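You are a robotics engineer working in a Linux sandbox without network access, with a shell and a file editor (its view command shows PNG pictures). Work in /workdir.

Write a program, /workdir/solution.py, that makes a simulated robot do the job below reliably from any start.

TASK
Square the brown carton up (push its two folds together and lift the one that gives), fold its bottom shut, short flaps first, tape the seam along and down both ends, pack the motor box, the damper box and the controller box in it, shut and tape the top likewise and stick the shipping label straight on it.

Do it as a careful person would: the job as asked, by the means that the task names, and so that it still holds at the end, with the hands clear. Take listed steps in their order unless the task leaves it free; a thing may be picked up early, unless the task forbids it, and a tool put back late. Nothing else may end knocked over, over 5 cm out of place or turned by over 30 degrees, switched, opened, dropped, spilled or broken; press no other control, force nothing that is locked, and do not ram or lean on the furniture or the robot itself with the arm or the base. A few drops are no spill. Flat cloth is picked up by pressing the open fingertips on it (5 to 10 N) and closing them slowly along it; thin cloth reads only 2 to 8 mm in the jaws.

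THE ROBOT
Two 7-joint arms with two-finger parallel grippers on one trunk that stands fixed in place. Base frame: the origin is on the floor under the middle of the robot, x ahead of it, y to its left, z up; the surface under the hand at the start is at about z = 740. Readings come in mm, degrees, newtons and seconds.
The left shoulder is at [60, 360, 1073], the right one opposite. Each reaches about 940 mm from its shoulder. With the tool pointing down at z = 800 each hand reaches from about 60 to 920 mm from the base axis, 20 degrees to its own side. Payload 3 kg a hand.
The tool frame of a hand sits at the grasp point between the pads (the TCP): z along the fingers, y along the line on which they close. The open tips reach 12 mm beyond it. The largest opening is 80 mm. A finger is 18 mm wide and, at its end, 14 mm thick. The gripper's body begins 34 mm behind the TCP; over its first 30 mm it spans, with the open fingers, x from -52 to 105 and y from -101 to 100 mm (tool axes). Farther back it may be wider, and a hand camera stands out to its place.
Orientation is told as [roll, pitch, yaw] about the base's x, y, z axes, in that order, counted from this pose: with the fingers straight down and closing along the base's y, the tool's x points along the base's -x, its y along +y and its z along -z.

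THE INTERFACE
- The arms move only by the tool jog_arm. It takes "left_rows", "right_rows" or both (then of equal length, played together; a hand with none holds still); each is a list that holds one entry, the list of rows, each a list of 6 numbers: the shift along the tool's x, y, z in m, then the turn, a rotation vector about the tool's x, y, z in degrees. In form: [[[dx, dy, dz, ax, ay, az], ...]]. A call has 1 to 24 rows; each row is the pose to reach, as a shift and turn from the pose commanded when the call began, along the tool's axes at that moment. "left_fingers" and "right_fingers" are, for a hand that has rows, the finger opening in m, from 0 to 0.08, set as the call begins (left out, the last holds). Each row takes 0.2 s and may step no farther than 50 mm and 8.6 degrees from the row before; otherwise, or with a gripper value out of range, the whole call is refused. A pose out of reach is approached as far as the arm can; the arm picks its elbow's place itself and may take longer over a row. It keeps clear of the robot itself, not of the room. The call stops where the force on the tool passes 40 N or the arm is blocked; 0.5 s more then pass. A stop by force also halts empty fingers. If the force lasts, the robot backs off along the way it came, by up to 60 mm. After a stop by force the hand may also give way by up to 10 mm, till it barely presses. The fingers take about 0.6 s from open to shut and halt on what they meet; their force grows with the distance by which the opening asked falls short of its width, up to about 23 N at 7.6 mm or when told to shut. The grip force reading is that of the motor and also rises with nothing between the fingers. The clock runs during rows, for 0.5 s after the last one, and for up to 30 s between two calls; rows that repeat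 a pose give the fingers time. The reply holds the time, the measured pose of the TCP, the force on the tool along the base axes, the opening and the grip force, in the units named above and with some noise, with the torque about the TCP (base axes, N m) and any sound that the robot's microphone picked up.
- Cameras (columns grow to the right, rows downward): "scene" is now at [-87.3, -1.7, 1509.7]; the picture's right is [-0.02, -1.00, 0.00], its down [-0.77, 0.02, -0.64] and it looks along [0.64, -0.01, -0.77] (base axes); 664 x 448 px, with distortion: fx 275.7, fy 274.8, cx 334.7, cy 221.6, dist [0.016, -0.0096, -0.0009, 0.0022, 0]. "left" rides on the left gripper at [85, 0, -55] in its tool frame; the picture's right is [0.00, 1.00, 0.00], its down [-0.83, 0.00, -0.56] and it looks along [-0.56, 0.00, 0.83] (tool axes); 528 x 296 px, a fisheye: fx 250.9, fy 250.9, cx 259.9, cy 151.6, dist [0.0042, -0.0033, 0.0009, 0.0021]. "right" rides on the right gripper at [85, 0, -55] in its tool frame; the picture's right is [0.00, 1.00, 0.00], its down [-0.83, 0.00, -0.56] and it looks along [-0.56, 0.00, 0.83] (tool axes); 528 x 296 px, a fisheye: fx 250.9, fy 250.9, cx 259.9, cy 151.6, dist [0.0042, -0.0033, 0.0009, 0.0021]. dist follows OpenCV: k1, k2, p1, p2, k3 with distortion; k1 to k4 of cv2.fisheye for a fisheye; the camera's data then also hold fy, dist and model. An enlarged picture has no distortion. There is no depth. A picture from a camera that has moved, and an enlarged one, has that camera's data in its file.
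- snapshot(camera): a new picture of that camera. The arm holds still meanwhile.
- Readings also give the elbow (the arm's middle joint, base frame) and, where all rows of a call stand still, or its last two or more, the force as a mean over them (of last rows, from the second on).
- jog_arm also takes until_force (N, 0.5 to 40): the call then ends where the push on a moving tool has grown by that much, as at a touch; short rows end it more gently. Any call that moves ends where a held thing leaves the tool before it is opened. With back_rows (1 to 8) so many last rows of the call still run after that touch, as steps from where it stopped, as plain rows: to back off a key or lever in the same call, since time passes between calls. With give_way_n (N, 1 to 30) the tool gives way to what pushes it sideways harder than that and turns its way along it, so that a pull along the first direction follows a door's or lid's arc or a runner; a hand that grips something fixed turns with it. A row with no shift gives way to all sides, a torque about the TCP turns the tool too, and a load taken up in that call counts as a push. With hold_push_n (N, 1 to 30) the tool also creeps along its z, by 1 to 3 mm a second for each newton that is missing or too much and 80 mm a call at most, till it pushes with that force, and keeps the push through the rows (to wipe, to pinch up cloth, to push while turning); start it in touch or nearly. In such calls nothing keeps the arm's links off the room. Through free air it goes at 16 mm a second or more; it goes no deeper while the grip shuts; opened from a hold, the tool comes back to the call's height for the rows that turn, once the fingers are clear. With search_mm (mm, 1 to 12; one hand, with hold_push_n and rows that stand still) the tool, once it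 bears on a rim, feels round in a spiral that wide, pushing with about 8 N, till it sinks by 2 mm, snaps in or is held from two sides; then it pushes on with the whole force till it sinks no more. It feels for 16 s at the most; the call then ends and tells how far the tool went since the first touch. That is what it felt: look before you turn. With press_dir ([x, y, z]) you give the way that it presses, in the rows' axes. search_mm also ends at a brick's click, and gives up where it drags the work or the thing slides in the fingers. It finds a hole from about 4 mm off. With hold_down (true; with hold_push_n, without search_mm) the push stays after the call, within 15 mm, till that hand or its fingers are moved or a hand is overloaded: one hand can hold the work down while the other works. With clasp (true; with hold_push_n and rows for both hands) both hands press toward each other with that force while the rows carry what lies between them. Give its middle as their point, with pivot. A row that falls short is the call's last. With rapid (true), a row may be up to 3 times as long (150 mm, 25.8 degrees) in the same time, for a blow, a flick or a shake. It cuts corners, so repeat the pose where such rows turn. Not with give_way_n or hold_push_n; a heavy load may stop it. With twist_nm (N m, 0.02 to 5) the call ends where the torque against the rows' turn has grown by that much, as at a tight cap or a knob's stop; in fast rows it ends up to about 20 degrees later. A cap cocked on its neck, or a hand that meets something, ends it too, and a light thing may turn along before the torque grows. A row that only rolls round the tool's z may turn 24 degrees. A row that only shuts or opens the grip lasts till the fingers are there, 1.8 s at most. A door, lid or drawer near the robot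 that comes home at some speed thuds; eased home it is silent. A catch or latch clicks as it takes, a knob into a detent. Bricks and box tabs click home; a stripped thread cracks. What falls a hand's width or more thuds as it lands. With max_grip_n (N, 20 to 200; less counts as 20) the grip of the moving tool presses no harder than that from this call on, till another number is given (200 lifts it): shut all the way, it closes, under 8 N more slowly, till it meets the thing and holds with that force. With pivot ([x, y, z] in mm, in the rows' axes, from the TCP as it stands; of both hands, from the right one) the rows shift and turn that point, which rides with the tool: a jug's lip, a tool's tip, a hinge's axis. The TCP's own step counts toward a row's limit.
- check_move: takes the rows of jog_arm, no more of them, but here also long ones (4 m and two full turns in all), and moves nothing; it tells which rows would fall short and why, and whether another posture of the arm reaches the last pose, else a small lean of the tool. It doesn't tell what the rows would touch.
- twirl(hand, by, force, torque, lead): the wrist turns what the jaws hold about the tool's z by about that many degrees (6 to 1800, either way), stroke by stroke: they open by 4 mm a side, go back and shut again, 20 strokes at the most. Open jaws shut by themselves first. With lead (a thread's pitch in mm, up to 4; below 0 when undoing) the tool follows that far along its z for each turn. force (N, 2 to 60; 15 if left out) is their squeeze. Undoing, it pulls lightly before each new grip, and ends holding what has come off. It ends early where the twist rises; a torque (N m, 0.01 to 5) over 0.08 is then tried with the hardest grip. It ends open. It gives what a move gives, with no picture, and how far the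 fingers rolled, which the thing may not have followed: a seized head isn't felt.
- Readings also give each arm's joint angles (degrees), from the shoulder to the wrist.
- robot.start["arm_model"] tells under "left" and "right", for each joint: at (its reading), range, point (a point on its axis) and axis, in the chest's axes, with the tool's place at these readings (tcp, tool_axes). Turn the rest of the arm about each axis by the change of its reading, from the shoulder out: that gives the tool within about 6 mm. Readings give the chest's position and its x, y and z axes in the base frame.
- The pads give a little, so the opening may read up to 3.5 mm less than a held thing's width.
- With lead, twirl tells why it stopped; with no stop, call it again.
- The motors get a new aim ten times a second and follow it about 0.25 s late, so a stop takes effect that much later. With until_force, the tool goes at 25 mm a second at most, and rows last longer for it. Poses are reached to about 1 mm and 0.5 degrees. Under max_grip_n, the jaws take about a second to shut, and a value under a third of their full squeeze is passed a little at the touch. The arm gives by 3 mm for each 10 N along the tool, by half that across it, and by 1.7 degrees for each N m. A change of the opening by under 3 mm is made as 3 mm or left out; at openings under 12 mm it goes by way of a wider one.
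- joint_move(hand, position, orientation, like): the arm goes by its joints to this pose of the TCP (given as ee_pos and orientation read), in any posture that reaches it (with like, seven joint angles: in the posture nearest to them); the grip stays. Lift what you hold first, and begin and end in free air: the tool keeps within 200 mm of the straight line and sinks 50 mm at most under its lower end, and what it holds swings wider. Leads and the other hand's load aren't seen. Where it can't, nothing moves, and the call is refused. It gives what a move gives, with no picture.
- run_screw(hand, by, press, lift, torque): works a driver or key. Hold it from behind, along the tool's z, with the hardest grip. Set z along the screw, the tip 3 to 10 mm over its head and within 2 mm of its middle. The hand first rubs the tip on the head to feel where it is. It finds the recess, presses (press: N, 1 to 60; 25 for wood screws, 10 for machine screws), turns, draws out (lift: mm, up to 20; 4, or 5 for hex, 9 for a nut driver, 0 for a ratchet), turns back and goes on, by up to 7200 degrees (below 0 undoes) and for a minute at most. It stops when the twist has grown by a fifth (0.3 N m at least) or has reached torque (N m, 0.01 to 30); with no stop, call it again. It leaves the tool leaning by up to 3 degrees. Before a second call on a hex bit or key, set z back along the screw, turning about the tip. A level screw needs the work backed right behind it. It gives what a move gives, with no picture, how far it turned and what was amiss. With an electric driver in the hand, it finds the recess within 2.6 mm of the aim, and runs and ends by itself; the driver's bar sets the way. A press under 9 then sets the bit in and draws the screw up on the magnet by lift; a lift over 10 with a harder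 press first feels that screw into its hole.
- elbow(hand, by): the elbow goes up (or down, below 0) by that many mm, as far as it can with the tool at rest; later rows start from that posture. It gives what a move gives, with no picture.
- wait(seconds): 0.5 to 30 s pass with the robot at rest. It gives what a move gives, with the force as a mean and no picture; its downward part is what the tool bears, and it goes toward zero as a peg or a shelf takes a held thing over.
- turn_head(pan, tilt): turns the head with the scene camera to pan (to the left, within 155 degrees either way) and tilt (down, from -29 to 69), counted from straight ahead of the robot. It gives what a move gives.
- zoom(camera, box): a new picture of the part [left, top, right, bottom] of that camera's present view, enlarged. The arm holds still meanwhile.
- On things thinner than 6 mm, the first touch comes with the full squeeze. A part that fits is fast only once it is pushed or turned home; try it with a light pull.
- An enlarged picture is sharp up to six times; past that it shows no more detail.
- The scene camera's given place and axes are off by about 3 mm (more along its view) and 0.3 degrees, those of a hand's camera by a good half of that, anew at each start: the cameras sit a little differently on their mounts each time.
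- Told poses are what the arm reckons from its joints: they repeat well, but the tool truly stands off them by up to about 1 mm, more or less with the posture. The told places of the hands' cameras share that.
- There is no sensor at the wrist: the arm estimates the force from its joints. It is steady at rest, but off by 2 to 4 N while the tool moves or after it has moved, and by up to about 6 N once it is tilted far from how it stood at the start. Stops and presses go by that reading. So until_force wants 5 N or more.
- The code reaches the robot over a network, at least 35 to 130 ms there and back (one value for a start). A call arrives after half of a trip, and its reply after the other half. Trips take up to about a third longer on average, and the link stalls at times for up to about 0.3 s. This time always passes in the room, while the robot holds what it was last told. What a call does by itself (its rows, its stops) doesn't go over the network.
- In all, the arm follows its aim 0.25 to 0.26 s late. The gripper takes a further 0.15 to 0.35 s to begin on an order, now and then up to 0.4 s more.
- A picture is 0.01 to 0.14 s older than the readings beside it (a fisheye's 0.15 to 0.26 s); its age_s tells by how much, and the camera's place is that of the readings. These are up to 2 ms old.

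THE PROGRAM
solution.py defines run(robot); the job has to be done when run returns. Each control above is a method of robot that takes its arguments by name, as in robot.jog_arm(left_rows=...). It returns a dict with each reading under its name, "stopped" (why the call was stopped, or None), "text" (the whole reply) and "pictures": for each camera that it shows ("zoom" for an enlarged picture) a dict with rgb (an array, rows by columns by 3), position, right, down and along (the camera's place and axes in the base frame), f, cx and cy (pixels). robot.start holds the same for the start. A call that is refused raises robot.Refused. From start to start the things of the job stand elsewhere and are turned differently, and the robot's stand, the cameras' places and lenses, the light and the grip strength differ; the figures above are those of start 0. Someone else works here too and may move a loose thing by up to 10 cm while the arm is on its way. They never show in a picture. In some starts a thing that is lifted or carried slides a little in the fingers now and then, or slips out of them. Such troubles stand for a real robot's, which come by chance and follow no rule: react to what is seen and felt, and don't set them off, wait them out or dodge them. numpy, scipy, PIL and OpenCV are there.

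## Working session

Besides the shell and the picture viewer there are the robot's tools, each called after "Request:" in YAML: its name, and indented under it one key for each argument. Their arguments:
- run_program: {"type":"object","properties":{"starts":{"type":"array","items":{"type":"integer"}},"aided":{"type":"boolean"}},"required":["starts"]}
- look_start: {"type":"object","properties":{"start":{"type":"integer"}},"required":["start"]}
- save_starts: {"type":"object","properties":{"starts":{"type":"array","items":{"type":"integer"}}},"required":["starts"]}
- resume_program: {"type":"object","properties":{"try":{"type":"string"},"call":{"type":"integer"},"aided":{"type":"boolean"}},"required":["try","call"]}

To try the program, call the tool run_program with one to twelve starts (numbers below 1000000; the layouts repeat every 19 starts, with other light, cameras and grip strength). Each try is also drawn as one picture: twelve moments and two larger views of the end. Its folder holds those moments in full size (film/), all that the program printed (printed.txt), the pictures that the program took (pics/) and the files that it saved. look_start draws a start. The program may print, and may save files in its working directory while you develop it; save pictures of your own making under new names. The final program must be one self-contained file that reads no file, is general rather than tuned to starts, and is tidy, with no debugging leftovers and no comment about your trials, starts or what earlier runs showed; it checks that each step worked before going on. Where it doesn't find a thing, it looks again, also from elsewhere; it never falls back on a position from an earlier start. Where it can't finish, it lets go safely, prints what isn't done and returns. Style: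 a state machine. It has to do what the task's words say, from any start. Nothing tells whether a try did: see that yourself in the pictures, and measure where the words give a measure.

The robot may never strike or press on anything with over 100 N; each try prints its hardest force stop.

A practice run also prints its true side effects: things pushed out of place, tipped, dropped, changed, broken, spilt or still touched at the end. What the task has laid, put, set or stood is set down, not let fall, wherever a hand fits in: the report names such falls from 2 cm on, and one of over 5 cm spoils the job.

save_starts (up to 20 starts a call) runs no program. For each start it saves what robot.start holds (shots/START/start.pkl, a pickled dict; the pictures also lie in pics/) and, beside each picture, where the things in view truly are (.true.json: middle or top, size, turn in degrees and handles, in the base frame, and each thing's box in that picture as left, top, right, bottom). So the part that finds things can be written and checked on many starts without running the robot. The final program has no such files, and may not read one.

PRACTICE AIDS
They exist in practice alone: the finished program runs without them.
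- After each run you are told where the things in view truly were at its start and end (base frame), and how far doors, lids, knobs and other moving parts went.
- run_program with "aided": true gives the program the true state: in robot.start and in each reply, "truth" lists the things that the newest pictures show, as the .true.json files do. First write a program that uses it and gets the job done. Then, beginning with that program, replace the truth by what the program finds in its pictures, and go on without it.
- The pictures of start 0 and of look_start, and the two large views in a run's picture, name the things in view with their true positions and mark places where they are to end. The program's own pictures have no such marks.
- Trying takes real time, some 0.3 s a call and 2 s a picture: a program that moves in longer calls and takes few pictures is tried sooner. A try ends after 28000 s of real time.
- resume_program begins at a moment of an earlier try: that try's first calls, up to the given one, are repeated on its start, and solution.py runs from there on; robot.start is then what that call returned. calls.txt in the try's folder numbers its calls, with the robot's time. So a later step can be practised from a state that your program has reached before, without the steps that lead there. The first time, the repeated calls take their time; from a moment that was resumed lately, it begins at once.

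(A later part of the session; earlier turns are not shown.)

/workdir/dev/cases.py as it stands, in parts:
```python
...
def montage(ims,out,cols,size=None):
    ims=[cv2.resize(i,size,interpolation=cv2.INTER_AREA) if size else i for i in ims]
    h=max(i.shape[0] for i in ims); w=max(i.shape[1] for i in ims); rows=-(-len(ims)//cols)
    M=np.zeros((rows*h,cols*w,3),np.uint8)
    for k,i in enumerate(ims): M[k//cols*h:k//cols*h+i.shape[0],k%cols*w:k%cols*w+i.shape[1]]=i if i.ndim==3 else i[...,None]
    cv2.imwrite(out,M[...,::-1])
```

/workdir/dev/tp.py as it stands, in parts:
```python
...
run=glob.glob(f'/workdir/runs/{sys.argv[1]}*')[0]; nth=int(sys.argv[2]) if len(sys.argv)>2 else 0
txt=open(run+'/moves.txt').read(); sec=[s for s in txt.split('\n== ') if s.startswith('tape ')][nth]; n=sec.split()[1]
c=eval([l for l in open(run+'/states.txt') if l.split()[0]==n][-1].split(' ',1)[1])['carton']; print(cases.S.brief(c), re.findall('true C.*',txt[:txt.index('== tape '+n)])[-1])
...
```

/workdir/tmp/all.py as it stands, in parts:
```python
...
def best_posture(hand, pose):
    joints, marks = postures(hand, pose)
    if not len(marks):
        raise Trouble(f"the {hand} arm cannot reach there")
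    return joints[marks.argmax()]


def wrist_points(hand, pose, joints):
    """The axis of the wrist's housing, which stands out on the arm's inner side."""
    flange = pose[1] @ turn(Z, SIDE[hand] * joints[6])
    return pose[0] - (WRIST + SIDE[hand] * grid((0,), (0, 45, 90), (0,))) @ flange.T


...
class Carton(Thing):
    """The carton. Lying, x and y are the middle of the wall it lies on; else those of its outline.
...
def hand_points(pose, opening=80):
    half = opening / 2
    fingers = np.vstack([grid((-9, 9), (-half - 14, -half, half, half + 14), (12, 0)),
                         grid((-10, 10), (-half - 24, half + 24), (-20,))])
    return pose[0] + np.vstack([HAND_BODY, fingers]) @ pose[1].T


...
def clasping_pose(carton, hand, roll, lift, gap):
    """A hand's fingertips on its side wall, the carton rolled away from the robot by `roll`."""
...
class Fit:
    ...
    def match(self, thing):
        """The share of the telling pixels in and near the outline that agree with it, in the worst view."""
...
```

View /workdir/tmp/m.png

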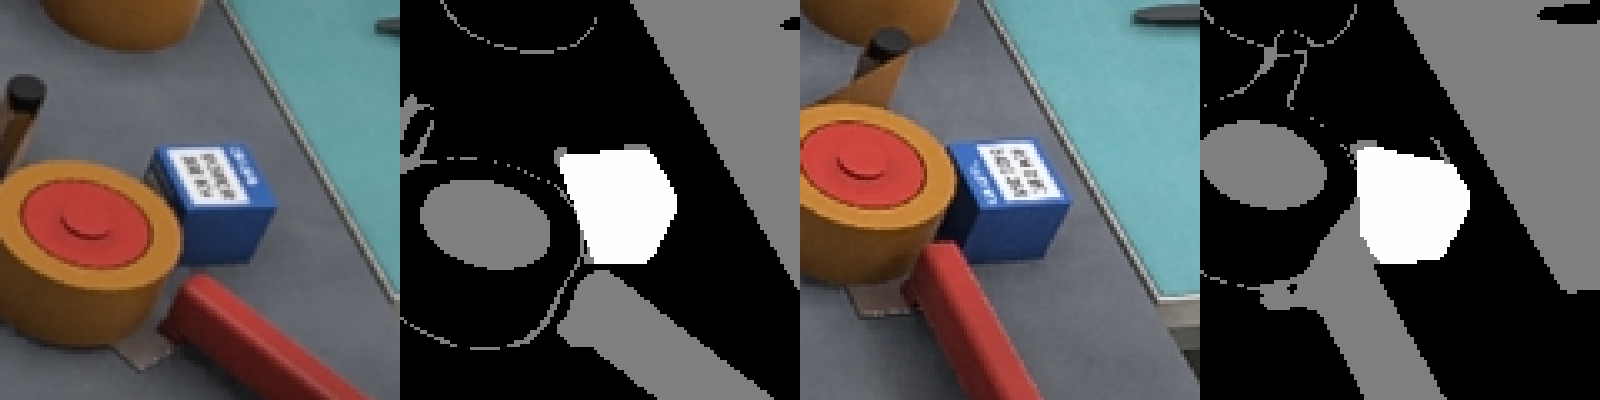

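```bash
cd /workdir && grep -H "left the tool" runs/*/moves.txt | sed 's/runs\///; s/\/moves.txt//; s/ q\[[^]]*\]//g; s/!!.*//' | cut -c1-130 | tail -50; grep -c "" runs/086_start65/moves.txt; grep -n -B8 -A25 "left the tool" runs/086_start65/moves.txt | sed 's/ q\[[^]]*\]//g' | cut -c1-200 | head -60
```

```text
074_start5:160 306.6 jog tape:1423 | r [576,-649,982] F[0,-1,1] w0 
081_start39:270 517.9 jog pack:1691 | r [457,-8,984] F[-2,0,1] w0 
081_start41:158 317.5 jog tape:1622 lay_gun:1642 | r [667,-645,905] F[1,0,1] w0 
082_start40:18 49.4 jog clear_table:1476 carry:1433 | r [404,-17,851] F[-2,1,0] w2 
082_start40:35 80.3 jog clear_table:1476 carry:1433 | r [392,-16,850] F[0,-1,-2] w2 
083_start57:18 52.0 jog clear_table:1529 carry:1486 | r [435,51,850] F[-2,1,1] w29 
083_start67:78 157.5 jog clear_table:1529 carry:1486 | l [470,-3,850] F[1,0,-2] w32 
083_start70:315 594.5 jog pack:1817 put_in:1833 | r [612,49,881] F[0,0,0] w0 
083_start74:229 441.7 jog let_go:2008 lay_gun:1773 | r [471,-655,865] F[-3,1,1] w0 
086_start65:247 516.7 jog pack:1837 put_in:1853 | r [618,-127,970] F[-1,0,-1] w17 
086_start70:409 803.5 jog tape:1713 use_gun:1738 | r [596,-650,867] F[1,1,0] w0 
345
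281-240 504.9 joi pack:1837 approach:1318 | r [581,179,1019] F[1,1,0] w69
282-241 506.3 jog pack:1837 look_down_at:1427 | r [581,179,921] F[1,0,0] w80
283-    see damper box B(597.0 152.3 127.8 70 45 35 0) 0.3s
284-      true B(595.0 153.0 128.0 70 45 35 0)
285-243 508.1 jog pack:1837 take_box:1449 | r [582,172,811] F[0,1,0] w67
286-244 510.3 jog pack:1837 reach_for:1440 | r [582,172,771] F[1,2,0] w67
287-245 512.4 jog pack:1837 take_box:1451 | r [582,172,771] F[0,2,-1] w44
288-      held damper b [-27, 0, 5] yaw 37.0 tilt 0 c [596.0, 153.0, 758.0] z [740.0, 775.0]
289:247 516.7 jog pack:1837 put_in:1853 | r [618,-127,970] F[-1,0,-1] w17 !! stopped in row 19 (right hand): the held thing left the tool; the commanded pose is now the measured one
290-248 518.3 jog let_go:2030 let_go:1352 | r [618,-126,970] F[1,1,0] w37
291-249 519.4 jog let_go:2030 rise:1334 | r [618,-126,1019] F[1,1,-1] w37
292-250 523.4 joi let_go:2030 let_go:1352 | r [430,-500,1120] F[1,2,-1] w37
293-== survey 250
294-    spot_carton  C(633.4 -255.2 7.6 upright 92.5 -40.5 -39.5 0 0 False) 0.3s
295-      true C(630.0 -258.5 7.0 upright 92.5 -38.2 -39.4 0.0 0.0 False)
296-    spot tape gun G(753.5 -618.2 2.5) 1.0s
297-      true G(751.0 -619.0 5.0)
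298-    spot shipping label L(835.7 88.5 150.0 75) 0.3s
299-      true L(835.0 80.0 149.0 75.0)
300-    spot damper box B(553.8 -55.7 102.5 70 45 35 0) 0.3s
301-      true B(549.0 -60.0 105.0 70 45 35 0)
302-    spot controller box B(707.4 145.6 15.0 90 52 30 0) 0.4s
303-      true B(706.0 139.0 -164.0 90 52 30 0)
304-252 527.7 joi survey:1538 view:1367 | r [608,-400,1154] F[2,1,-1] w37
305-253 531.2 joi survey:1538 view:1367 | l [608,-108,1153] F[-1,-1,0] w60
306-    see_carton  C(632.7 -256.0 7.6 upright 92.2 -40.5 -40.5 0 0 False) 0.7s
307-      true C(630.0 -258.5 7.0 upright 92.5 -38.2 -39.4 0.0 0.0 False)
308-== clear_table 255
309-256 535.8 joi clear_table:1549 carry:1502 | l [391,599,1120] F[-1,-1,0] w60
310-257 538.0 joi clear_table:1549 approach:1318 | r [549,-35,1019] F[0,0,0] w37
311-258 539.8 jog clear_table:1549 look_down_at:1427 | r [549,-35,918] F[1,0,1] w80
312-    see damper box B(547.8 -59.7 -71.5 70 45 35 0) 0.2s
313-      true B(549.0 -60.0 -75.0 70 45 35 0)
314-260 541.4 jog clear_table:1549 take_box:1449 | r [541,-40,808] F[0,0,0] w67
```

```bash
cd /workdir && ls runs/086_start70 | grep -v "case_" ; cat runs/086_start70/printed.txt | cut -c1-200; for r in 074_start5 081_start41 083_start74 086_start70; do echo $r; grep -A14 "left the tool" runs/$r/moves.txt | grep -A1 "spot tape gun" | cut -c1-150; grep -B12 "left the tool" runs/$r/moves.txt | grep "held\|take_gun\|lay_gun" | tail -4| sed 's/ q\[[^]]*\]//g' | cut -c1-170; done
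```

```text
calls.txt
film
film.png
moves.txt
pics
printed.txt
solution.py
states.txt
truth.json
   reach 245 pack:1837 put_in:1855 right hand out of reach, approached as far as the arm can: row 1
   reach 269 pack:1837 put_in:1855 right hand out of reach, approached as far as the arm can: row 1
pack: the controller box is not in the hand
   reach 322 pack:1837 put_in:1855 right hand out of reach, approached as far as the arm can: row 1
tape: stopped in row 5 (right hand): the held thing left the tool; the commanded pose is now the measured one
   reach 504 lay_label:1895 rise:1334 left hand out of reach, approached as far as the arm can: row 5 (row 5: the arm would meet the other arm; short by 18.0 mm and 0.0 degrees)
lay_label: a pose was out of reach
   reach 506 let_go:2030 rise:1334 left hand out of reach, approached as far as the arm can: row 1 (row 1: the arm would meet the other arm; short by 10.0 mm and 0.0 degrees)
letting go: a pose was out of reach
too much trouble 526
calls 526 real 1040
074_start5
    spot tape gun G(577.0 -675.4 -10.0) 0.7s
      true G(577.0 -675.0 -7.0)
160 306.6 jog tape:1423 | r [576,-649,982] F[0,-1,1] w0 !! heard: thud / stopped in row 11 (right hand): the held thing left the tool; the commanded pose is now the measu
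081_start41
    spot tape gun G(695.3 -699.3 -3.8) 0.8s
      true G(700.0 -746.0 -4.0)
      held red tape [-43, 17, 4] yaw 25.0 tilt 94 c [419.0, -325.0, 1126.0] z [959.0, 1293.0] h [50, 0, -3]
156 312.0 jog tape:1622 lay_gun:1641 | r [388,-337,1218] F[-2,1,-3] w22
      held red tape [-43, 17, 4] yaw 25.0 tilt 94 c [419.0, -324.0, 1186.0] z [1019.0, 1353.0] h [50, 0, -3]
158 317.5 jog tape:1622 lay_gun:1642 | r [667,-645,905] F[1,0,1] w0 !! heard: thud / stopped in row 24 (right hand): the held thing left the tool; the commanded pose is n
083_start74
    spot tape gun G(456.7 -681.7 10.0) 0.6s
      true G(456.0 -684.0 7.0)
226 434.3 jog let_go:2008 lay_gun:1772 | r [663,-240,1153] F[2,2,-3] w22
      held red tape [-42, 17, 8] yaw 108.0 tilt 101 c [677.0, -227.0, 1111.0] z [954.0, 1267.0] h [50, 0, -10]
228 439.8 jog let_go:2008 lay_gun:1773 | r [470,-655,960] F[-2,1,-2] w22
229 441.7 jog let_go:2008 lay_gun:1773 | r [471,-655,865] F[-3,1,1] w0 !! stopped in row 4 (right hand): the held thing left the tool; the commanded pose is now the measu
086_start70
    spot tape gun G(637.9 -634.3 10.0) 0.9s
      true G(640.0 -637.0 10.0)
406 799.9 jog tape:1713 take_gun:1751 | r [609,-650,769] F[4,0,2] w46
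407 801.4 jog tape:1713 take_gun:1752 | r [608,-649,770] F[2,0,3] w22
      held red tape [-41, 17, 14] yaw 6.0 tilt 0 c [649.0, -628.0, 769.0] z [740.0, 798.0] h [48, 0, -15]
409 803.5 jog tape:1713 use_gun:1738 | r [596,-650,867] F[1,1,0] w0 !! stopped in row 5 (right hand): the held thing left the tool; the commanded pose is now the measured
```

```bash
cd /workdir && sed -n 314,345p runs/086_start65/moves.txt | sed 's/ q\[[^]]*\]//g' | cut -c1-200; cat runs/086_start65/printed.txt
```

```text
260 541.4 jog clear_table:1549 take_box:1449 | r [541,-40,808] F[0,0,0] w67
261 543.6 jog clear_table:1549 reach_for:1440 | r [541,-40,769] F[0,0,1] w67
262 545.4 jog clear_table:1549 take_box:1451 | r [541,-40,768] F[0,0,1] w34
      held damper b [17, 1, 15] yaw 162.0 tilt 90 c [547.0, -61.0, 762.0] z [740.0, 785.0]
264 547.2 jog let_go:2030 let_go:1352 | r [541,-40,768] F[0,0,1] w54
265 549.2 jog let_go:2030 rise:1334 | r [541,-40,1020] F[1,0,0] w54
266 551.3 joi let_go:2030 let_go:1352 | r [429,-501,1121] F[0,0,1] w54
== survey 266
    spot_carton  C(634.1 -254.5 6.6 upright 92.2 -40.5 -40.5 0 0 False) 0.3s
      true C(630.0 -258.5 7.0 upright 92.5 -38.2 -39.4 0.0 0.0 False)
    spot tape gun G(756.4 -618.5 2.5) 0.9s
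      true G(751.0 -619.0 5.0)
    spot shipping label L(835.1 88.3 150.0 75) 0.2s
      true L(835.0 80.0 149.0 75.0)
    spot damper box B(552.8 -55.9 103.8 70 45 35 0) 0.3s
      true B(547.0 -61.0 -74.0 70 45 35 0)
    spot controller box B(706.7 145.4 15.0 90 52 30 0) 0.3s
      true B(706.0 139.0 -164.0 90 52 30 0)
268 555.4 joi survey:1538 view:1367 | r [609,-400,1154] F[0,2,-1] w54
269 559.0 joi survey:1538 view:1367 | l [609,-109,1154] F[-1,-1,0] w60
    see_carton  C(632.6 -256.0 7.8 upright 92.2 -40.0 -41.0 0 0 False) 0.7s
      true C(630.0 -258.5 7.0 upright 92.5 -38.2 -39.4 0.0 0.0 False)
== clear_table 271
272 562.9 joi clear_table:1549 carry:1502 | l [389,601,1121] F[1,-1,0] w60
273 565.3 joi clear_table:1549 approach:1318 | r [548,-36,1020] F[1,0,0] w54
274 566.5 jog clear_table:1549 look_down_at:1427 | r [547,-35,918] F[0,0,1] w80
    see damper box B(548.8 -59.9 -76.2 70 45 35 0) 0.2s
      true B(547.0 -61.0 -74.0 70 45 35 0)
276 568.2 jog clear_table:1549 take_box:1449 | r [544,-40,808] F[0,0,0] w67
277 570.4 jog clear_table:1549 reach_for:1440 | r [543,-40,769] F[0,0,2] w67
278 572.1 jog clear_table:1549 take_box:1451 | r [543,-40,768] F[0,0,1] w34
      held damper b [17, -1, 13] yaw -164.0 tilt 90 c [549.0, -60.0, 763.0] z [740.0, 785.0]
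roll_over: stopped in row 7 (left hand): the force on the tool passed its limit at 40 N (the readings are from after the stop); the commanded pose is now the measured one
   reach 226 pack:1837 put_in:1855 right hand out of reach, approached as far as the arm can: row 1
pack: stopped in row 19 (right hand): the held thing left the tool; the commanded pose is now the measured one
clear_table: the damper box is not in the hand
clear_table: the damper box is not in the hand
too much trouble 279
calls 279 real 613
```

```bash
cd /workdir && cat > tmp/q2.py <<'E'
import glob,re,numpy as np
seen=set()
for f in sorted(glob.glob('runs/0[6-9]*/moves.txt')):
    L=open(f).read().split('\n'); last={}; st=f.split('/')[1]; n=st.split('start')[1]; touched=set()
    for i,l in enumerate(L):
        if 'left the tool' in l or 'held' in l: pass
        m=re.match(r'\s+(see|spot) (tape gun|motor box|damper box|controller box|shipping label) ',l)
        if m and i+1<len(L) and 'true' in L[i+1]:
            v=[float(x) for x in re.findall(r'-?\d+\.\d+',L[i+1])[:3]]; k=m.group(2)
            if k in last and np.hypot(v[0]-last[k][0],v[1]-last[k][1])>25:
                seg='\n'.join(L[last[k][3]:i])
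                if not re.search('carry|put_in|take_box|lay_gun|take_gun|nudge|left the tool|label:',seg) or (k in('tape gun','shipping label') and not re.search('gun:|tape:.*w2|label:|left the tool',seg)):
                    if (n,k) not in seen: print(st,k,last[k][:3],'->',v); seen.add((n,k))
            last[k]=v+[i]
E
python tmp/q2.py; cat tmp/d.txt | uniq | grep -v "slide C\| carry \|slow" | head -70
```

```text
== 0
== 1
    roll_over:1806 approach:1317 left JM margin (-34.7515311593593, [-43, 49, 89, 164, -7, -68, 43], 49) [ 400.7   18.1 1110.3]
    roll_over:1807 left margin -42 row 2/4 [-31, 69, 68, 160, -22, -75, 28] sw 69
    roll_over:1808 right clear 4 bench
== 2
== 3
    stand_carton:1632 left clear -1 bench
== 4
== 5
== 6
    tape:1712 use_gun:1737 right margin 8 row 11/11 [-7, 58, -1, 38, 70, 105, 79] sw -1
    nudge controller box [-60.  -0.   0.]
== 7
    tape:1712 lay_tape:1787 right margin 8 row 3/13 [-18, -22, 2, 166, 53, 101, -23] sw -1
    roll_over:1806 approach:1317 left JM margin (-35.78033601547999, [-43, 48, 89, 164, -7, -69, 44], 48) [ 394.8   18.1 1110.3]
    roll_over:1807 left margin -43 row 2/4 [-31, 69, 67, 161, -22, -76, 28] sw 69
    pack:1836 approach:1317 right JM margin (6.923202480506067, [62, 56, 2, 37, -10, 103, -28], 2) [ 420.1  269.5 1019. ]
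== 8
    stand_carton:1636 left margin 7 row 3/3 [42, 63, -1, 37, 2, 66, -4] sw -1
    stand_carton:1637 left margin 7 row 1/3 [42, 62, -1, 38, 2, 65, -4] sw -1
    tape:1712 use_gun:1737 right margin 8 row 12/12 [-10, 58, 10, 38, 61, 101, 80] sw 9
    lay_label:1889 gap ((9, 'AB', 'H1H2'), 2)
    lay_label:1890 gap ((9, 'AB', 'H1H2'), 0)
    lay_label:1891 gap ((13, 'AB', 'H1H2'), 0)
    lay_label:1894 rise:1333 gap ((14, 'WA', 'FW'), 2)
== 9
    nudge controller box [ 0. 30.  0.]
    tape:1712 use_gun:1737 right margin 8 row 9/9 [12, 58, 8, 38, 62, 105, 79] sw 7
    roll_over:1807 left margin -29 row 1/4 [-43, 69, 84, 159, -10, -62, 25] sw 69
== 10
== 11
== 12
    lay_label:1889 gap ((8, 'AB', 'H1H2'), 1)
    lay_label:1894 rise:1333 gap ((5, 'WA', 'FW'), 2)
== 13
    nudge controller box [ -51. -141.    0.]
== 14
    stand_carton:1636 left margin 7 row 3/3 [43, 62, -1, 38, 2, 65, -4] sw -1
    stand_carton:1637 left margin 8 row 1/3 [43, 62, -1, 38, 2, 65, -4] sw -1
== 15
    nudge controller box [-30.  -1.   0.]
== 16
    lay_label:1889 gap ((19, 'AB', 'H1H2'), 1)
== 17
== 18
    nudge controller box [20. 22.  0.]
    square:1600 left margin 3 row 5/5 [7, -50, 0, 171, 11, 56, -74] sw 0
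    roll_over:1806 approach:1317 left JM margin (-29.184706259807996, [-36, 56, 87, 157, -7, -62, 37], 56) [ 409.6  -33.1 1110.3]
    roll_over:1807 left margin -31 row 1/4 [-33, 70, 84, 157, -8, -64, 24] sw 70
    nudge controller box [0. 0. 0.]
    tape:1712 lay_tape:1787 right margin 7 row 4/13 [-28, -11, 4, 167, 49, 94, -30] sw -1
```

```bash
cd /workdir && ls -la tmp/d.txt; pgrep -f dry2 | wc -l; grep "roll_over" runs/086_start58/moves.txt | head -12 | cut -c1-220; for f in runs/08[1-6]*/moves.txt; do echo $f $(grep -A1 "see tape gun\|spot tape gun" $f | grep true | awk '{print $2,$3}' | uniq | tr '\n' ' '); done | sed 's/runs\///; s/\/moves.txt//; s/G(//g; s/\.0//g' | cut -c1-110 | tail -42
```

```text
-rw-r--r-- 1 agent agent 6430 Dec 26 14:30 tmp/d.txt
4
== roll_over 216
217 444.8 joi roll_over:1807 approach:1318 | r [560,-272,1110] F[1,5,-2] w50 q[-19,27,9,98,57,124,-43]
218 449.1 joi roll_over:1807 approach:1318 | l [399,-40,1111] F[2,1,2] w60 q[39,-17,4,151,144,51,-64]
219 451.1 jog roll_over:1808 | l [419,-69,869] F[0,1,2] w50 q[38,27,2,143,149,80,-85] | r [540,-243,869] F[3,4,-1] w50 q[-15,48,9,99,48,108,-61]
220 452.6 jog roll_over:1809 | l [429,-81,869] F[-6,11,6] w50 q[39,28,2,140,150,79,-85] | r [532,-233,869] F[8,-7,-2] w50 q[-15,47,9,102,49,106,-62]
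221 458.0 jog roll_over:1811 | l [514,-46,935] F[-2,10,2] w50 q[27,20,3,131,124,64,-4] | r [539,-228,937] F[3,-5,-1] w50 q[-13,23,5,128,74,88,2]
222 460.1 jog roll_over:1811 | l [532,-43,894] F[-3,10,2] w50 q[24,27,4,125,117,62,24] | r [557,-226,895] F[4,-6,0] w50 q[-10,29,4,122,71,85,28]
223 462.3 jog roll_over:1812 | l [530,-32,885] F[1,1,1] w50 q[25,28,2,126,117,64,23] | r [559,-237,885] F[2,3,0] w50 q[-11,31,3,121,70,86,28]
224 463.3 jog roll_over:1813 | l [524,6,905] F[0,2,0] w50 q[23,22,1,132,114,66,24] | r [564,-275,905] F[2,3,-1] w50 q[-14,30,1,119,66,90,29]
225 464.9 jog roll_over:1814 rise:1334 | l [524,6,1100] F[2,1,0] w50 q[23,-2,2,134,104,58,48] | r [564,-275,1099] F[1,3,-1] w50 q[-15,8,1,120,67,99,48]
226 468.4 joi roll_over:1815 view:1367 | r [479,-285,1180] F[0,1,0] w50 q[16,-26,-7,130,5,74,-72]
227 471.5 joi roll_over:1815 view:1367 | l [479,6,1180] F[0,-2,0] w50 q[48,-6,-9,112,4,69,-43]
081_start41 709 -624 700 -746
081_start44 719 -633 720 -637 719 -639
081_start46 748 -618 748 -617 749 -619
081_start50 587 -584 587 -582 588 -585 588 -582
082_start40 518 -567 519 -568
082_start42 649 -423 651 -426
082_start45 599 -371
082_start47 596 -459 598 -461 602 -460
082_start48 560 -626
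082_start49 678 -623 679 -625
082_start51 649 -628
082_start52 725 -599 726 -601 727 -604
082_start53 660 -573 669 -572
082_start54 589 -526 591 -529
082_start55 499 -628 500 -630 499 -628
082_start56 510 -469 512 -471 515 -474 518 -476
083_start57 554 -462 551 -459
083_start58 592 -467 595 -472
083_start59 518 -567 519 -563
083_start62 603 -654 610 -657 615 -658 619 -655
083_start64 599 -371 599 -372 599 -373
083_start67 560 -626 561 -628
083_start68 678 -623 681 -625
083_start69 587 -584
083_start70 649 -628 649 -631
083_start72 659 -573 658 -576 656 -577
083_start74 499 -628 506 -632 456 -684 460 -683
083_start75 510 -469 507 -467 506 -467
084_start74
085_start68
086_start58 592 -467 595 -471
086_start59 518 -567 518 -566 516 -563
086_start62 603 -654 606 -658 605 -658 608 -662
086_start64 599 -371 599 -373
086_start65 748 -618 751 -619
086_start66 596 -459 597 -459
086_start68 678 -623 680 -625 683 -624
086_start69 587 -584 586 -586 585 -585 583 -587
086_start70 649 -628 645 -627 640 -637 636 -639
086_start71 725 -599 724 -599
086_start74 499 -628 500 -631 503 -633
086_start75 510 -469 507 -467 504 -467
```

```bash
cd /workdir && grep -B9 -A6 "passed its limit" runs/086_start65/moves.txt | cut -c1-230; echo; grep -B7 -A3 "passed its limit" runs/086_start58/moves.txt | cut -c1-230; echo;  grep -B5 -A1 "passed its limit" runs/086_start59/moves.txt | cut -c1-200; echo; grep -B5 -A2 "stopped in" runs/086_start66/moves.txt | cut -c1-230
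```

```text
157 335.2 joi tape:1714 view:1367 | r [607,-402,1155] F[0,0,-1] w50 q[-30,-3,23,110,9,73,-90]
    see_carton  C(632.9 -255.1 10.8 bottom up 87.2 94.0 98.0 90 90 False) 0.6s
      true C(630.0 -257.0 11.0 bottom up 87.4 90.3 90.3 93.8 90.7 False)
160 339.1 joi tape:1715 is_taped:1725 | l [390,600,1120] F[1,-1,0] w60 q[-18,-28,-15,138,-8,69,-60]
161 340.9 joi tape:1715 is_taped:1725 | r [430,-500,1120] F[1,1,-2] w50 q[-6,-30,-13,140,-6,69,-60]
    see_tape  True 0.0s
== roll_over 162
163 343.6 joi roll_over:1807 approach:1318 | r [630,-399,1110] F[0,2,-2] w50 q[-34,31,12,93,65,116,-37]
164 347.2 joi roll_over:1807 approach:1318 | l [577,-122,1111] F[-2,0,0] w60 q[-16,26,58,112,113,41,-58]
165 349.5 jog roll_over:1808 | l [583,-155,877] F[-4,-1,0] w50 q[-2,57,44,101,112,45,-79] | r [624,-366,876] F[0,1,-1] w50 q[-30,52,11,92,58,104,-55] !! stopped in row 7 (left hand): the force on the tool passed its limit at 40 N 
166 351.1 jog let_go:2030 let_go:1352 | l [583,-155,878] F[-4,0,0] w70 q[-2,57,44,101,112,45,-79]
167 352.6 jog let_go:2030 let_go:1352 | l [574,-107,879] F[-4,-4,4] w70 q[-8,52,44,109,110,48,-80]
168 354.6 jog let_go:2030 rise:1334 | l [574,-103,1110] F[-4,0,-1] w70 q[-19,23,58,115,113,44,-56]
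169 356.0 jog let_go:2030 let_go:1352 | r [624,-366,876] F[-1,2,0] w70 q[-30,52,11,92,58,104,-55]
170 358.2 jog let_go:2030 let_go:1352 | r [633,-416,876] F[0,1,-1] w70 q[-33,56,10,83,55,109,-52]
171 360.2 jog let_go:2030 rise:1334 | r [633,-416,1112] F[0,1,-2] w70 q[-37,32,13,90,64,117,-36]

    see_carton  C(432.4 -104.0 -86.2 lying 2 0 0 0 0 False) 1.0s
      true C(431.0 -106.0 -86.0 lying 2.0 0 0 0 0 False)
== slide_carton 43
44 108.6 joi slide_carton:1569 approach:1318 | l [402,-30,1012] F[1,1,0] w80 q[-44,12,94,128,-16,54,-176]
45 111.8 joi slide_carton:1569 approach:1318 | r [469,-286,1012] F[0,2,-2] w58 q[16,-18,-6,148,-2,51,8]
46 113.7 jog slide_carton:1570 | l [402,-30,774] F[0,0,2] w0 q[3,38,41,128,-51,31,-152] | r [470,-288,778] F[-1,0,1] w0 q[14,18,-3,151,6,11,2]
49 115.4 jog slide_carton:1571 | l [402,-31,760] F[0,4,13] w0 q[5,40,39,127,-53,30,-151] | r [469,-287,765] F[-3,-1,9] w0 q[14,21,-2,151,6,9,2]
52 116.7 jog slide_carton:1573 | l [413,-32,761] F[-1,0,2] w0 q[4,41,39,126,-53,31,-153] | r [483,-286,765] F[0,2,-2] w0 q[14,22,-3,148,6,10,2] !! stopped in row 4 (right hand): the force on the tool passed its limit at 40 N (the 
53 118.3 jog let_go:2030 let_go:1352 | l [415,-31,761] F[3,1,6] w20 q[4,41,39,126,-53,31,-153]
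54 120.2 jog let_go:2030 rise:1334 | l [414,-32,1011] F[0,1,1] w20 q[-38,10,88,127,-13,53,-179]
55 121.8 jog let_go:2030 let_go:1352 | r [483,-286,764] F[0,1,-2] w20 q[14,22,-2,148,6,10,2]

124 284.0 joi tape:1713 approach:1318 | l [487,-254,1080] F[-2,1,-1] w60 q[67,25,-10,91,-32,44,68]
125 285.4 jog tape:1713 use_gun:1733 | l [487,-254,1006] F[-3,0,1] w78 q[70,30,-13,95,-33,36,72]
126 288.8 jog tape:1713 use_gun:1734 | l [486,-256,934] F[-1,-1,13] w77 q[70,36,-15,96,-36,29,78]
127 290.7 jog tape:1713 take_gun:1749 | r [477,-585,814] F[1,-2,1] w46 q[-47,19,24,145,55,2,-86]
128 293.8 jog tape:1713 take_gun:1750 | r [477,-586,769] F[2,0,4] w46 q[-55,30,32,141,59,-6,-95]
129 295.6 jog tape:1713 take_gun:1751 | r [489,-585,768] F[2,0,4] w46 q[-50,30,27,140,58,-4,-92] !! stopped in row 7 (right hand): the force on the tool passed its limit at 40 N (the readings are from
130 297.2 jog let_go:2030 let_go:1352 | l [487,-257,941] F[0,0,5] w78 q[70,36,-15,96,-36,30,78]

41 103.4 joi clear_table:1549 approach:1318 | r [595,108,1012] F[-1,1,3] w58 q[43,32,-3,82,2,66,-5]
42 104.6 jog clear_table:1549 look_down_at:1427 | r [595,108,914] F[0,-1,1] w80 q[43,38,-2,87,2,55,-5]
    see controller box B(603.9 169.2 -94.0 90 52 30 0) 0.3s
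      true B(604.0 165.0 -95.0 90 52 30 0)
44 106.8 jog clear_table:1549 nudge:1523 | r [600,105,824] F[-3,-1,2] w0 q[42,47,-1,86,2,48,-5]
45 109.6 jog clear_table:1549 reach_for:1440 | r [600,106,782] F[-2,2,3] w0 q[42,51,-1,84,1,45,-5] !! stopped in row 8 (right hand): the force on the tool changed by as much as was asked; the commanded pose now lies on the row's l
46 111.2 jog let_go:2030 let_go:1352 | r [599,106,782] F[-1,1,3] w20 q[42,51,-1,84,1,44,-5]
47 113.2 jog let_go:2030 rise:1334 | r [598,105,1012] F[-2,0,0] w20 q[41,32,0,81,0,67,-4]
```

```bash
cd /workdir && grep -h "passed its limit" runs/0[78]*/moves.txt | sed 's/(the readings.*//; s/the force on the tool passed its limit//' | cut -c1-230 | tail -40;  grep -A12 "^== roll_over" runs/086_start65/moves.txt | sed -n 14,22p | cut -c1-200; head -40 dev/ik.py
```

```text
87 151.7 jog run:988 square:1273 | r [512,-220,905] F[-2,0,8] w79 q[1,3,15,143,10,33,3] !! stopped in row 17 (right hand):  at 42 N 
139 269.0 jog fold_long_flaps:1399 swing_long_flaps:1391 | l [536,-219,984] F[-3,5,5] w60 q[81,35,-36,98,67,34,-71] | r [566,-348,982] F[1,-7,0] w59 q[-18,7,10,124,33,67,-131] !! stopped in row 15 (left hand):  at 42 N 
153 296.1 jog fold_long_flaps:1399 swing_long_flaps:1391 | l [537,-202,981] F[-3,6,3] w60 q[83,35,-40,100,69,36,-75] | r [561,-340,983] F[2,-7,1] w59 q[-17,6,9,126,34,66,-130] !! stopped in row 15 (left hand):  at 46 N 
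162 310.5 jog let_go:1068 lay_gun:1449 | r [566,-680,806] F[-2,2,5] w0 q[-67,39,35,114,-36,38,-20] !! stopped in row 10 (right hand):  at 40 N 
409 843.0 jog rub_label:1579 | r [496,-265,884] F[0,2,2] w0 q[-40,26,54,125,-21,71,-165] !! stopped in row 6 (right hand):  at 40 N 
25 38.3 jog clear_table:1292 take_box:1180 | r [591,73,787] F[0,0,0] w67 q[1,60,47,90,-52,54,-188] !! stopped in row 4 (right hand):  at 40 N 
51 84.8 jog clear_table:1292 drag:1125 | l [676,-11,804] F[0,-1,1] w0 q[30,50,2,83,-2,47,1] !! stopped in row 6 (left hand):  at 40 N 
61 100.7 jog clear_table:1292 drag:1126 | l [679,-12,804] F[-2,-1,7] w0 q[30,50,1,83,-1,47,1] !! stopped in row 4 (left hand):  at 45 N 
66 123.4 jog slide_carton:1457 | l [401,-31,762] F[-1,0,6] w0 q[3,40,40,127,-54,30,-150] | r [473,-286,765] F[-9,-2,15] w0 q[16,21,-4,150,8,9,-60] !! stopped in row 3 (right hand):  at 40 N 
508 953.8 jog stick_label:1740 | l [511,-83,861] F[1,-2,0] w0 q[40,28,0,117,-98,9,110] !! stopped in row 13 (left hand):  at 40 N 
108 212.9 jog fold_short_flaps:1602 | l [518,-218,925] F[3,0,-2] w80 q[33,38,22,93,-28,39,-56] | r [687,-330,951] F[-3,2,11] w80 q[-6,25,8,101,5,62,-56] !! stopped in row 21 (right hand):  at 52 N 
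398 753.4 jog fold_short_flaps:1602 | l [398,-188,892] F[-13,12,0] w78 q[20,33,40,114,-49,35,-32] | r [667,-378,897] F[10,-6,-4] w78 q[-18,29,16,104,0,59,-58] !! stopped in row 8 (left hand):  at 48 N 
59 114.6 jog slide_carton:1553 | l [406,-32,761] F[-1,1,4] w0 q[4,40,39,127,-53,30,-152] | r [476,-287,765] F[-1,-1,5] w10 q[15,21,-4,149,8,9,-30] !! stopped in row 3 (right hand):  at 40 N 
444 897.2 jog lay_label:1862 | r [727,51,840] F[0,-1,0] w0 q[3,58,38,86,-106,37,9] !! stopped in row 1 (right hand):  at 40 N 
445 893.1 jog lay_label:1861 | r [587,105,841] F[-1,-2,6] w0 q[-5,54,48,104,-126,25,5] !! stopped in row 1 (right hand):  at 40 N 
47 57.9 jog  | l [495,79,812] F[-1,1,1] w10 q[0,34,27,116,6,56,-145] !! stopped in row 8 (left hand):  at 41 N 
82 93.9 jog  | l [610,102,791] F[1,2,1] w16 q[26,35,0,114,0,31,-32] !! stopped in row 2 (left hand):  at 40 N 
91 104.5 jog  | l [618,92,788] F[2,1,-3] w1 q[54,40,-28,115,96,28,-109] !! stopped in row 6 (left hand):  at 40 N 
100 118.0 jog  | l [626,25,790] F[0,3,3] w16 q[67,48,-35,109,-12,22,88] !! stopped in row 8 (left hand):  at 40 N 
109 132.5 jog  | l [586,-52,782] F[-1,0,1] w2 q[32,44,6,98,-7,38,-160] !! stopped in row 4 (left hand):  at 40 N 
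118 144.0 jog  | l [576,-74,782] F[-1,3,2] w15 q[38,45,3,96,-3,39,-71] !! stopped in row 5 (left hand):  at 40 N 
127 155.7 jog  | l [573,-74,785] F[2,2,-1] w4 q[2,52,38,105,-98,28,88] !! stopped in row 4 (left hand):  at 40 N 
52 116.7 jog slide_carton:1573 | l [413,-32,761] F[-1,0,2] w0 q[4,41,39,126,-53,31,-153] | r [483,-286,765] F[0,2,-2] w0 q[14,22,-3,148,6,10,2] !! stopped in row 4 (right hand):  at 40 N 
129 295.6 jog tape:1713 take_gun:1751 | r [489,-585,768] F[2,0,4] w46 q[-50,30,27,140,58,-4,-92] !! stopped in row 7 (right hand):  at 40 N 
165 349.5 jog roll_over:1808 | l [583,-155,877] F[-4,-1,0] w50 q[-2,57,44,101,112,45,-79] | r [624,-366,876] F[0,1,-1] w50 q[-30,52,11,92,58,104,-55] !! stopped in row 7 (left hand):  at 40 N 
191 413.4 jog tape:1713 lay_gun:1794 | r [540,-591,785] F[-4,0,2] w22 q[-36,29,12,139,16,-6,-29] !! stopped in row 4 (right hand):  at 40 N 
427 896.5 jog tape:1713 lay_gun:1794 | r [472,-502,788] F[-1,-3,-1] w22 q[-37,21,24,145,79,3,-119] !! stopped in row 4 (right hand):  at 43 N 
--
== roll_over 178
179 376.5 joi roll_over:1807 approach:1318 | r [631,-399,1111] F[0,2,-2] w70 q[-34,31,11,92,64,116,-37]
180 380.0 joi roll_over:1807 approach:1318 | l [576,-123,1111] F[-3,0,0] w70 q[-18,27,60,112,114,39,-59]
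181 382.0 jog roll_over:1808 | l [582,-157,869] F[-4,0,0] w50 q[-2,58,44,100,112,44,-82] | r [624,-364,869] F[0,0,-1] w50 q[-29,53,10,91,57,104,-55]
182 383.6 jog roll_over:1809 | l [586,-173,869] F[-7,9,0] w50 q[0,60,44,97,112,43,-81] | r [621,-350,870] F[2,-7,-1] w50 q[-29,52,11,93,58,102,-56]
183 389.0 jog roll_over:1811 | l [651,-165,919] F[-6,6,1] w50 q[0,58,47,88,94,29,18] | r [676,-347,920] F[2,-7,-1] w50 q[-21,45,5,92,64,97,27]
184 390.5 jog roll_over:1811 | l [659,-164,894] F[-6,8,0] w50 q[3,60,44,85,88,31,36] | r [684,-346,895] F[3,-6,0] w50 q[-20,49,3,87,62,97,41]
185 392.7 jog roll_over:1812 | l [656,-152,884] F[-3,-2,-1] w50 q[1,60,44,87,89,31,34] | r [685,-357,885] F[0,2,-2] w50 q[-20,51,3,84,61,98,40]
import numpy as np
LIM=np.array([[-164,164],[-99,99],[-164,164],[6,174],[-164,164],[-33,179],[-209,119.]])
def Rz(a):
    c,s,o=np.cos(a),np.sin(a),np.zeros_like(a); return np.moveaxis(np.array([[c,-s,o],[s,c,o],[o,o,o+1]]),[0,1],[-2,-1])
def Ry(a):
    c,s,o=np.cos(a),np.sin(a),np.zeros_like(a); return np.moveaxis(np.array([[c,o,s],[o,o+1,o],[-s,o,c]]),[0,1],[-2,-1])
MIR=np.diag([1,-1,1.]); SH=np.array([60,-360,1073.])
def wrap(a): return (a+np.pi)%(2*np.pi)-np.pi
def sols(h,p,R,dq=1.5):
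    if h=='left': p=MIR@p; R=MIR@R@MIR
    q7=np.radians(np.arange(-209,119,dq)); R6=R@Rz(-q7); W=p-R6@np.array([-88,0,207.]); D=SH-W; d=np.linalg.norm(D,axis=1)
    a,b=np.hypot(82.5,316),np.hypot(82.5,384)
    with np.errstate(invalid='ignore'):
        q4=np.arccos((d*d-a*a-b*b)/(2*a*b))+np.arctan2(82.5,316)+np.arctan2(82.5,384)
        s4=Ry(-q4)@np.array([-82.5,0,-316])-np.array([-82.5,0,384]); s6=np.einsum('nji,nj->ni',R6,D)
        out=[]
        for sg in (1,-1):
            q6=wrap(np.arctan2(-s6[:,0],s6[:,2])+sg*np.arccos(s4[:,2]/np.hypot(s6[:,0],s6[:,2])))
            t=np.einsum('nij,nj->ni',Ry(q6),s6); q5=wrap(np.arctan2(s4[:,1],s4[:,0])-np.arctan2(t[:,1],t[:,0]))
            R3=R6@Ry(-q6)@Rz(-q5)@Ry(-q4); E=SH+R3@np.array([82.5,0,316])
            for s2 in (1,-1):
                q2=s2*np.arccos(R3[:,2,2]); q1=np.arctan2(s2*R3[:,1,2],s2*R3[:,0,2]); q3=np.arctan2(s2*R3[:,2,1],-s2*R3[:,2,0])
                out.append(np.column_stack([np.degrees(np.column_stack([q1,q2,q3,q4,q5,q6,q7])),E,W]))
    o=np.vstack(out); o=o[~np.isnan(o).any(1)]
    m=np.minimum(o[:,:7]-LIM[:,0],LIM[:,1]-o[:,:7]); m[:,3]=np.minimum(m[:,3],(o[:,3]-27)*.7)
    ax=o[:,10:13]-SH; ax/=np.linalg.norm(ax,axis=1)[:,None]; e=o[:,7:10]-SH; e-=ax*(e*ax).sum(1)[:,None]
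    up=np.array([0,0,1.])-ax*ax[:,2:3]; side=np.cross(ax,up); sw=np.degrees(np.arctan2((e*side).sum(1),(e*up).sum(1)))
    return o,m.min(1),sw   # sw>0: elbow outward
def best(h,p,R,swr=(-35,70),j5=156):
    o,m,sw=sols(h,np.array(p,float),R)
    if not len(o): return -99,None,None
    k=(sw>swr[0])&(sw<swr[1])&(np.abs(o[:,4])<j5)&(np.abs(o[:,0])<110)
    if not k.any(): return -98,None,None
    sc=np.where(k,np.minimum(m,40)-0.1*np.abs(sw),-999); i=sc.argmax()
    return m[i],np.round(o[i,:7]).astype(int).tolist(),round(sw[i])
def rep(h,W,tag='',v=False):
    r=[best(h,*w) for w in W]
    print(tag,h[0],' '.join(f'{x[0]:.0f}/{x[2]}' for x in r))
    if v:
        for x in r: print('      ',x[1])
```

```bash
cd /workdir && cat > tmp/q3.py <<'E'
import sys; sys.path.insert(0,'dev'); import cases,numpy as np,glob,re
S=cases.S
c=S.Carton(632.9,-255.1,10.8,S.BOTTOM_UP,87,90,90,90,90)
for key in ((0,100,50),(0,50,32),(0,0,15),(0,0,-4)):
    p=S.clasping_pose(c,'left',*key); q=S.best_posture('left',p); print(key,p[0],q.round(),S.wrist_points('left',p,q).round().tolist())
p=S.clasping_pose(c,'left',0,0,15)
print(S.wrist_points('left',p,np.array([-2,57,44,101,112,45,-79.])).round(), S.hand_points(p,50)[:,2].min())
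E
python tmp/q3.py; grep -A1 "spot .* box" runs/086_start65/moves.txt | grep true | head -12; grep -h "roll_over:1808" runs/086*/moves.txt | cut -c1-110 | awk 'NR%2==1'; ls -la tmp/d.txt
```

```text
(0, 100, 50) [ 577.1 -122.5  969.3] [  1.  36.  36. 112. 119.  52. -70.] [[509.0, 75.0, 1052.0], [550.0, 83.0, 1067.0], [592.0, 91.0, 1083.0]]
(0, 50, 32) [ 580.4 -140.1  919.3] [  5.  44.  34. 107. 119.  52. -74.] [[518.0, 59.0, 1004.0], [560.0, 67.0, 1016.0], [603.0, 75.0, 1029.0]]
(0, 0, 15) [ 583.6 -156.8  869.3] [ 10.  51.  29. 101. 119.  54. -76.] [[524.0, 42.0, 955.0], [567.0, 51.0, 966.0], [610.0, 59.0, 976.0]]
(0, 0, -4) [ 587.2 -175.5  869.3] [ 11.  53.  31.  97. 119.  52. -76.] [[527.0, 24.0, 955.0], [570.0, 32.0, 966.0], [613.0, 40.0, 976.0]]
[[528.  43. 956.]
 [572.  52. 964.]
 [615.  60. 973.]] 768.3
      true B(546.0 -1.0 170.0 56 56 50 0)
      true B(595.0 153.0 128.0 70 45 35 0)
      true B(706.0 139.0 -164.0 90 52 30 0)
      true B(546.0 -1.0 170.0 56 56 50 0)
      true B(595.0 153.0 128.0 70 45 35 0)
      true B(706.0 139.0 -164.0 90 52 30 0)
      true B(539.0 39.0 171.0 56 56 50 0)
      true B(595.0 153.0 128.0 70 45 35 0)
      true B(706.0 139.0 -164.0 90 52 30 0)
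      true B(549.0 -60.0 105.0 70 45 35 0)
      true B(706.0 139.0 -164.0 90 52 30 0)
      true B(547.0 -61.0 -74.0 70 45 35 0)
219 451.1 jog roll_over:1808 | l [419,-69,869] F[0,1,2] w50 q[38,27,2,143,149,80,-85] | r [540,-243,869] F[3,4
198 424.1 jog roll_over:1808 | l [466,-142,869] F[-4,-1,0] w50 q[33,34,10,126,150,70,-86] | r [569,-329,869] F
220 456.3 jog roll_over:1808 | l [392,-27,869] F[0,-2,2] w50 q[46,24,-8,151,149,87,-84] | r [512,-203,870] F[-
165 349.5 jog roll_over:1808 | l [583,-155,877] F[-4,-1,0] w50 q[-2,57,44,101,112,45,-79] | r [624,-366,876] F
194 411.5 jog roll_over:1808 | l [616,-156,879] F[-4,0,1] w70 q[8,54,31,94,110,53,-69] | r [645,-365,879] F[-1
254 532.8 jog roll_over:1808 | l [530,4,878] F[-2,-1,2] w70 q[20,32,0,129,117,81,-73] | r [560,-205,877] F[1,3
197 405.9 jog roll_over:1808 | l [559,-153,879] F[2,0,-3] w70 q[-4,56,46,105,113,45,-82] | r [594,-362,878] F[
213 442.1 jog roll_over:1808 | l [565,-153,878] F[-3,1,0] w70 q[5,50,34,104,115,53,-76] | r [596,-362,878] F[1
212 444.1 jog roll_over:1808 | l [609,-155,878] F[-1,-1,-3] w70 q[8,53,31,96,112,52,-71] | r [642,-365,878] F[
228 507.6 jog roll_over:1808 | l [493,-39,879] F[-1,3,2] w70 q[28,31,-1,131,124,80,-75] | r [525,-248,879] F[0
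-rw-r--r-- 1 agent agent 6430 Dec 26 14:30 tmp/d.txt
```

```bash
cd /workdir && ls runs/086_start65/film; python -c "
from PIL import Image
import glob
f=sorted(glob.glob('runs/086_start65/film/*'))
print(Image.open(f[0]).size)
"; cat runs/086_start65/calls.txt | sed -n 163,168p | cut -c1-200
```

```text
00_0s.png
01_37s.png
02_62s.png
03_89s.png
04_119s.png
05_152s.png
06_181s.png
07_228s.png
08_291s.png
09_366s.png
10_462s.png
11_572s.png
(640, 400)
163 343.6 s joint_move
164 347.2 s joint_move
165 349.5 s jog_arm
166 351.1 s jog_arm
167 352.6 s jog_arm
168 354.6 s jog_arm
```

```bash
cd /workdir && python -c "
import sys; sys.path.insert(0,'dev'); import cases,cv2
ims=[cv2.imread('runs/086_start65/film/'+f)[...,::-1] for f in ('09_366s.png','10_462s.png','05_152s.png','06_181s.png')]
cases.montage(ims,'tmp/m.png',2)
"
```

```text
(no output)
```

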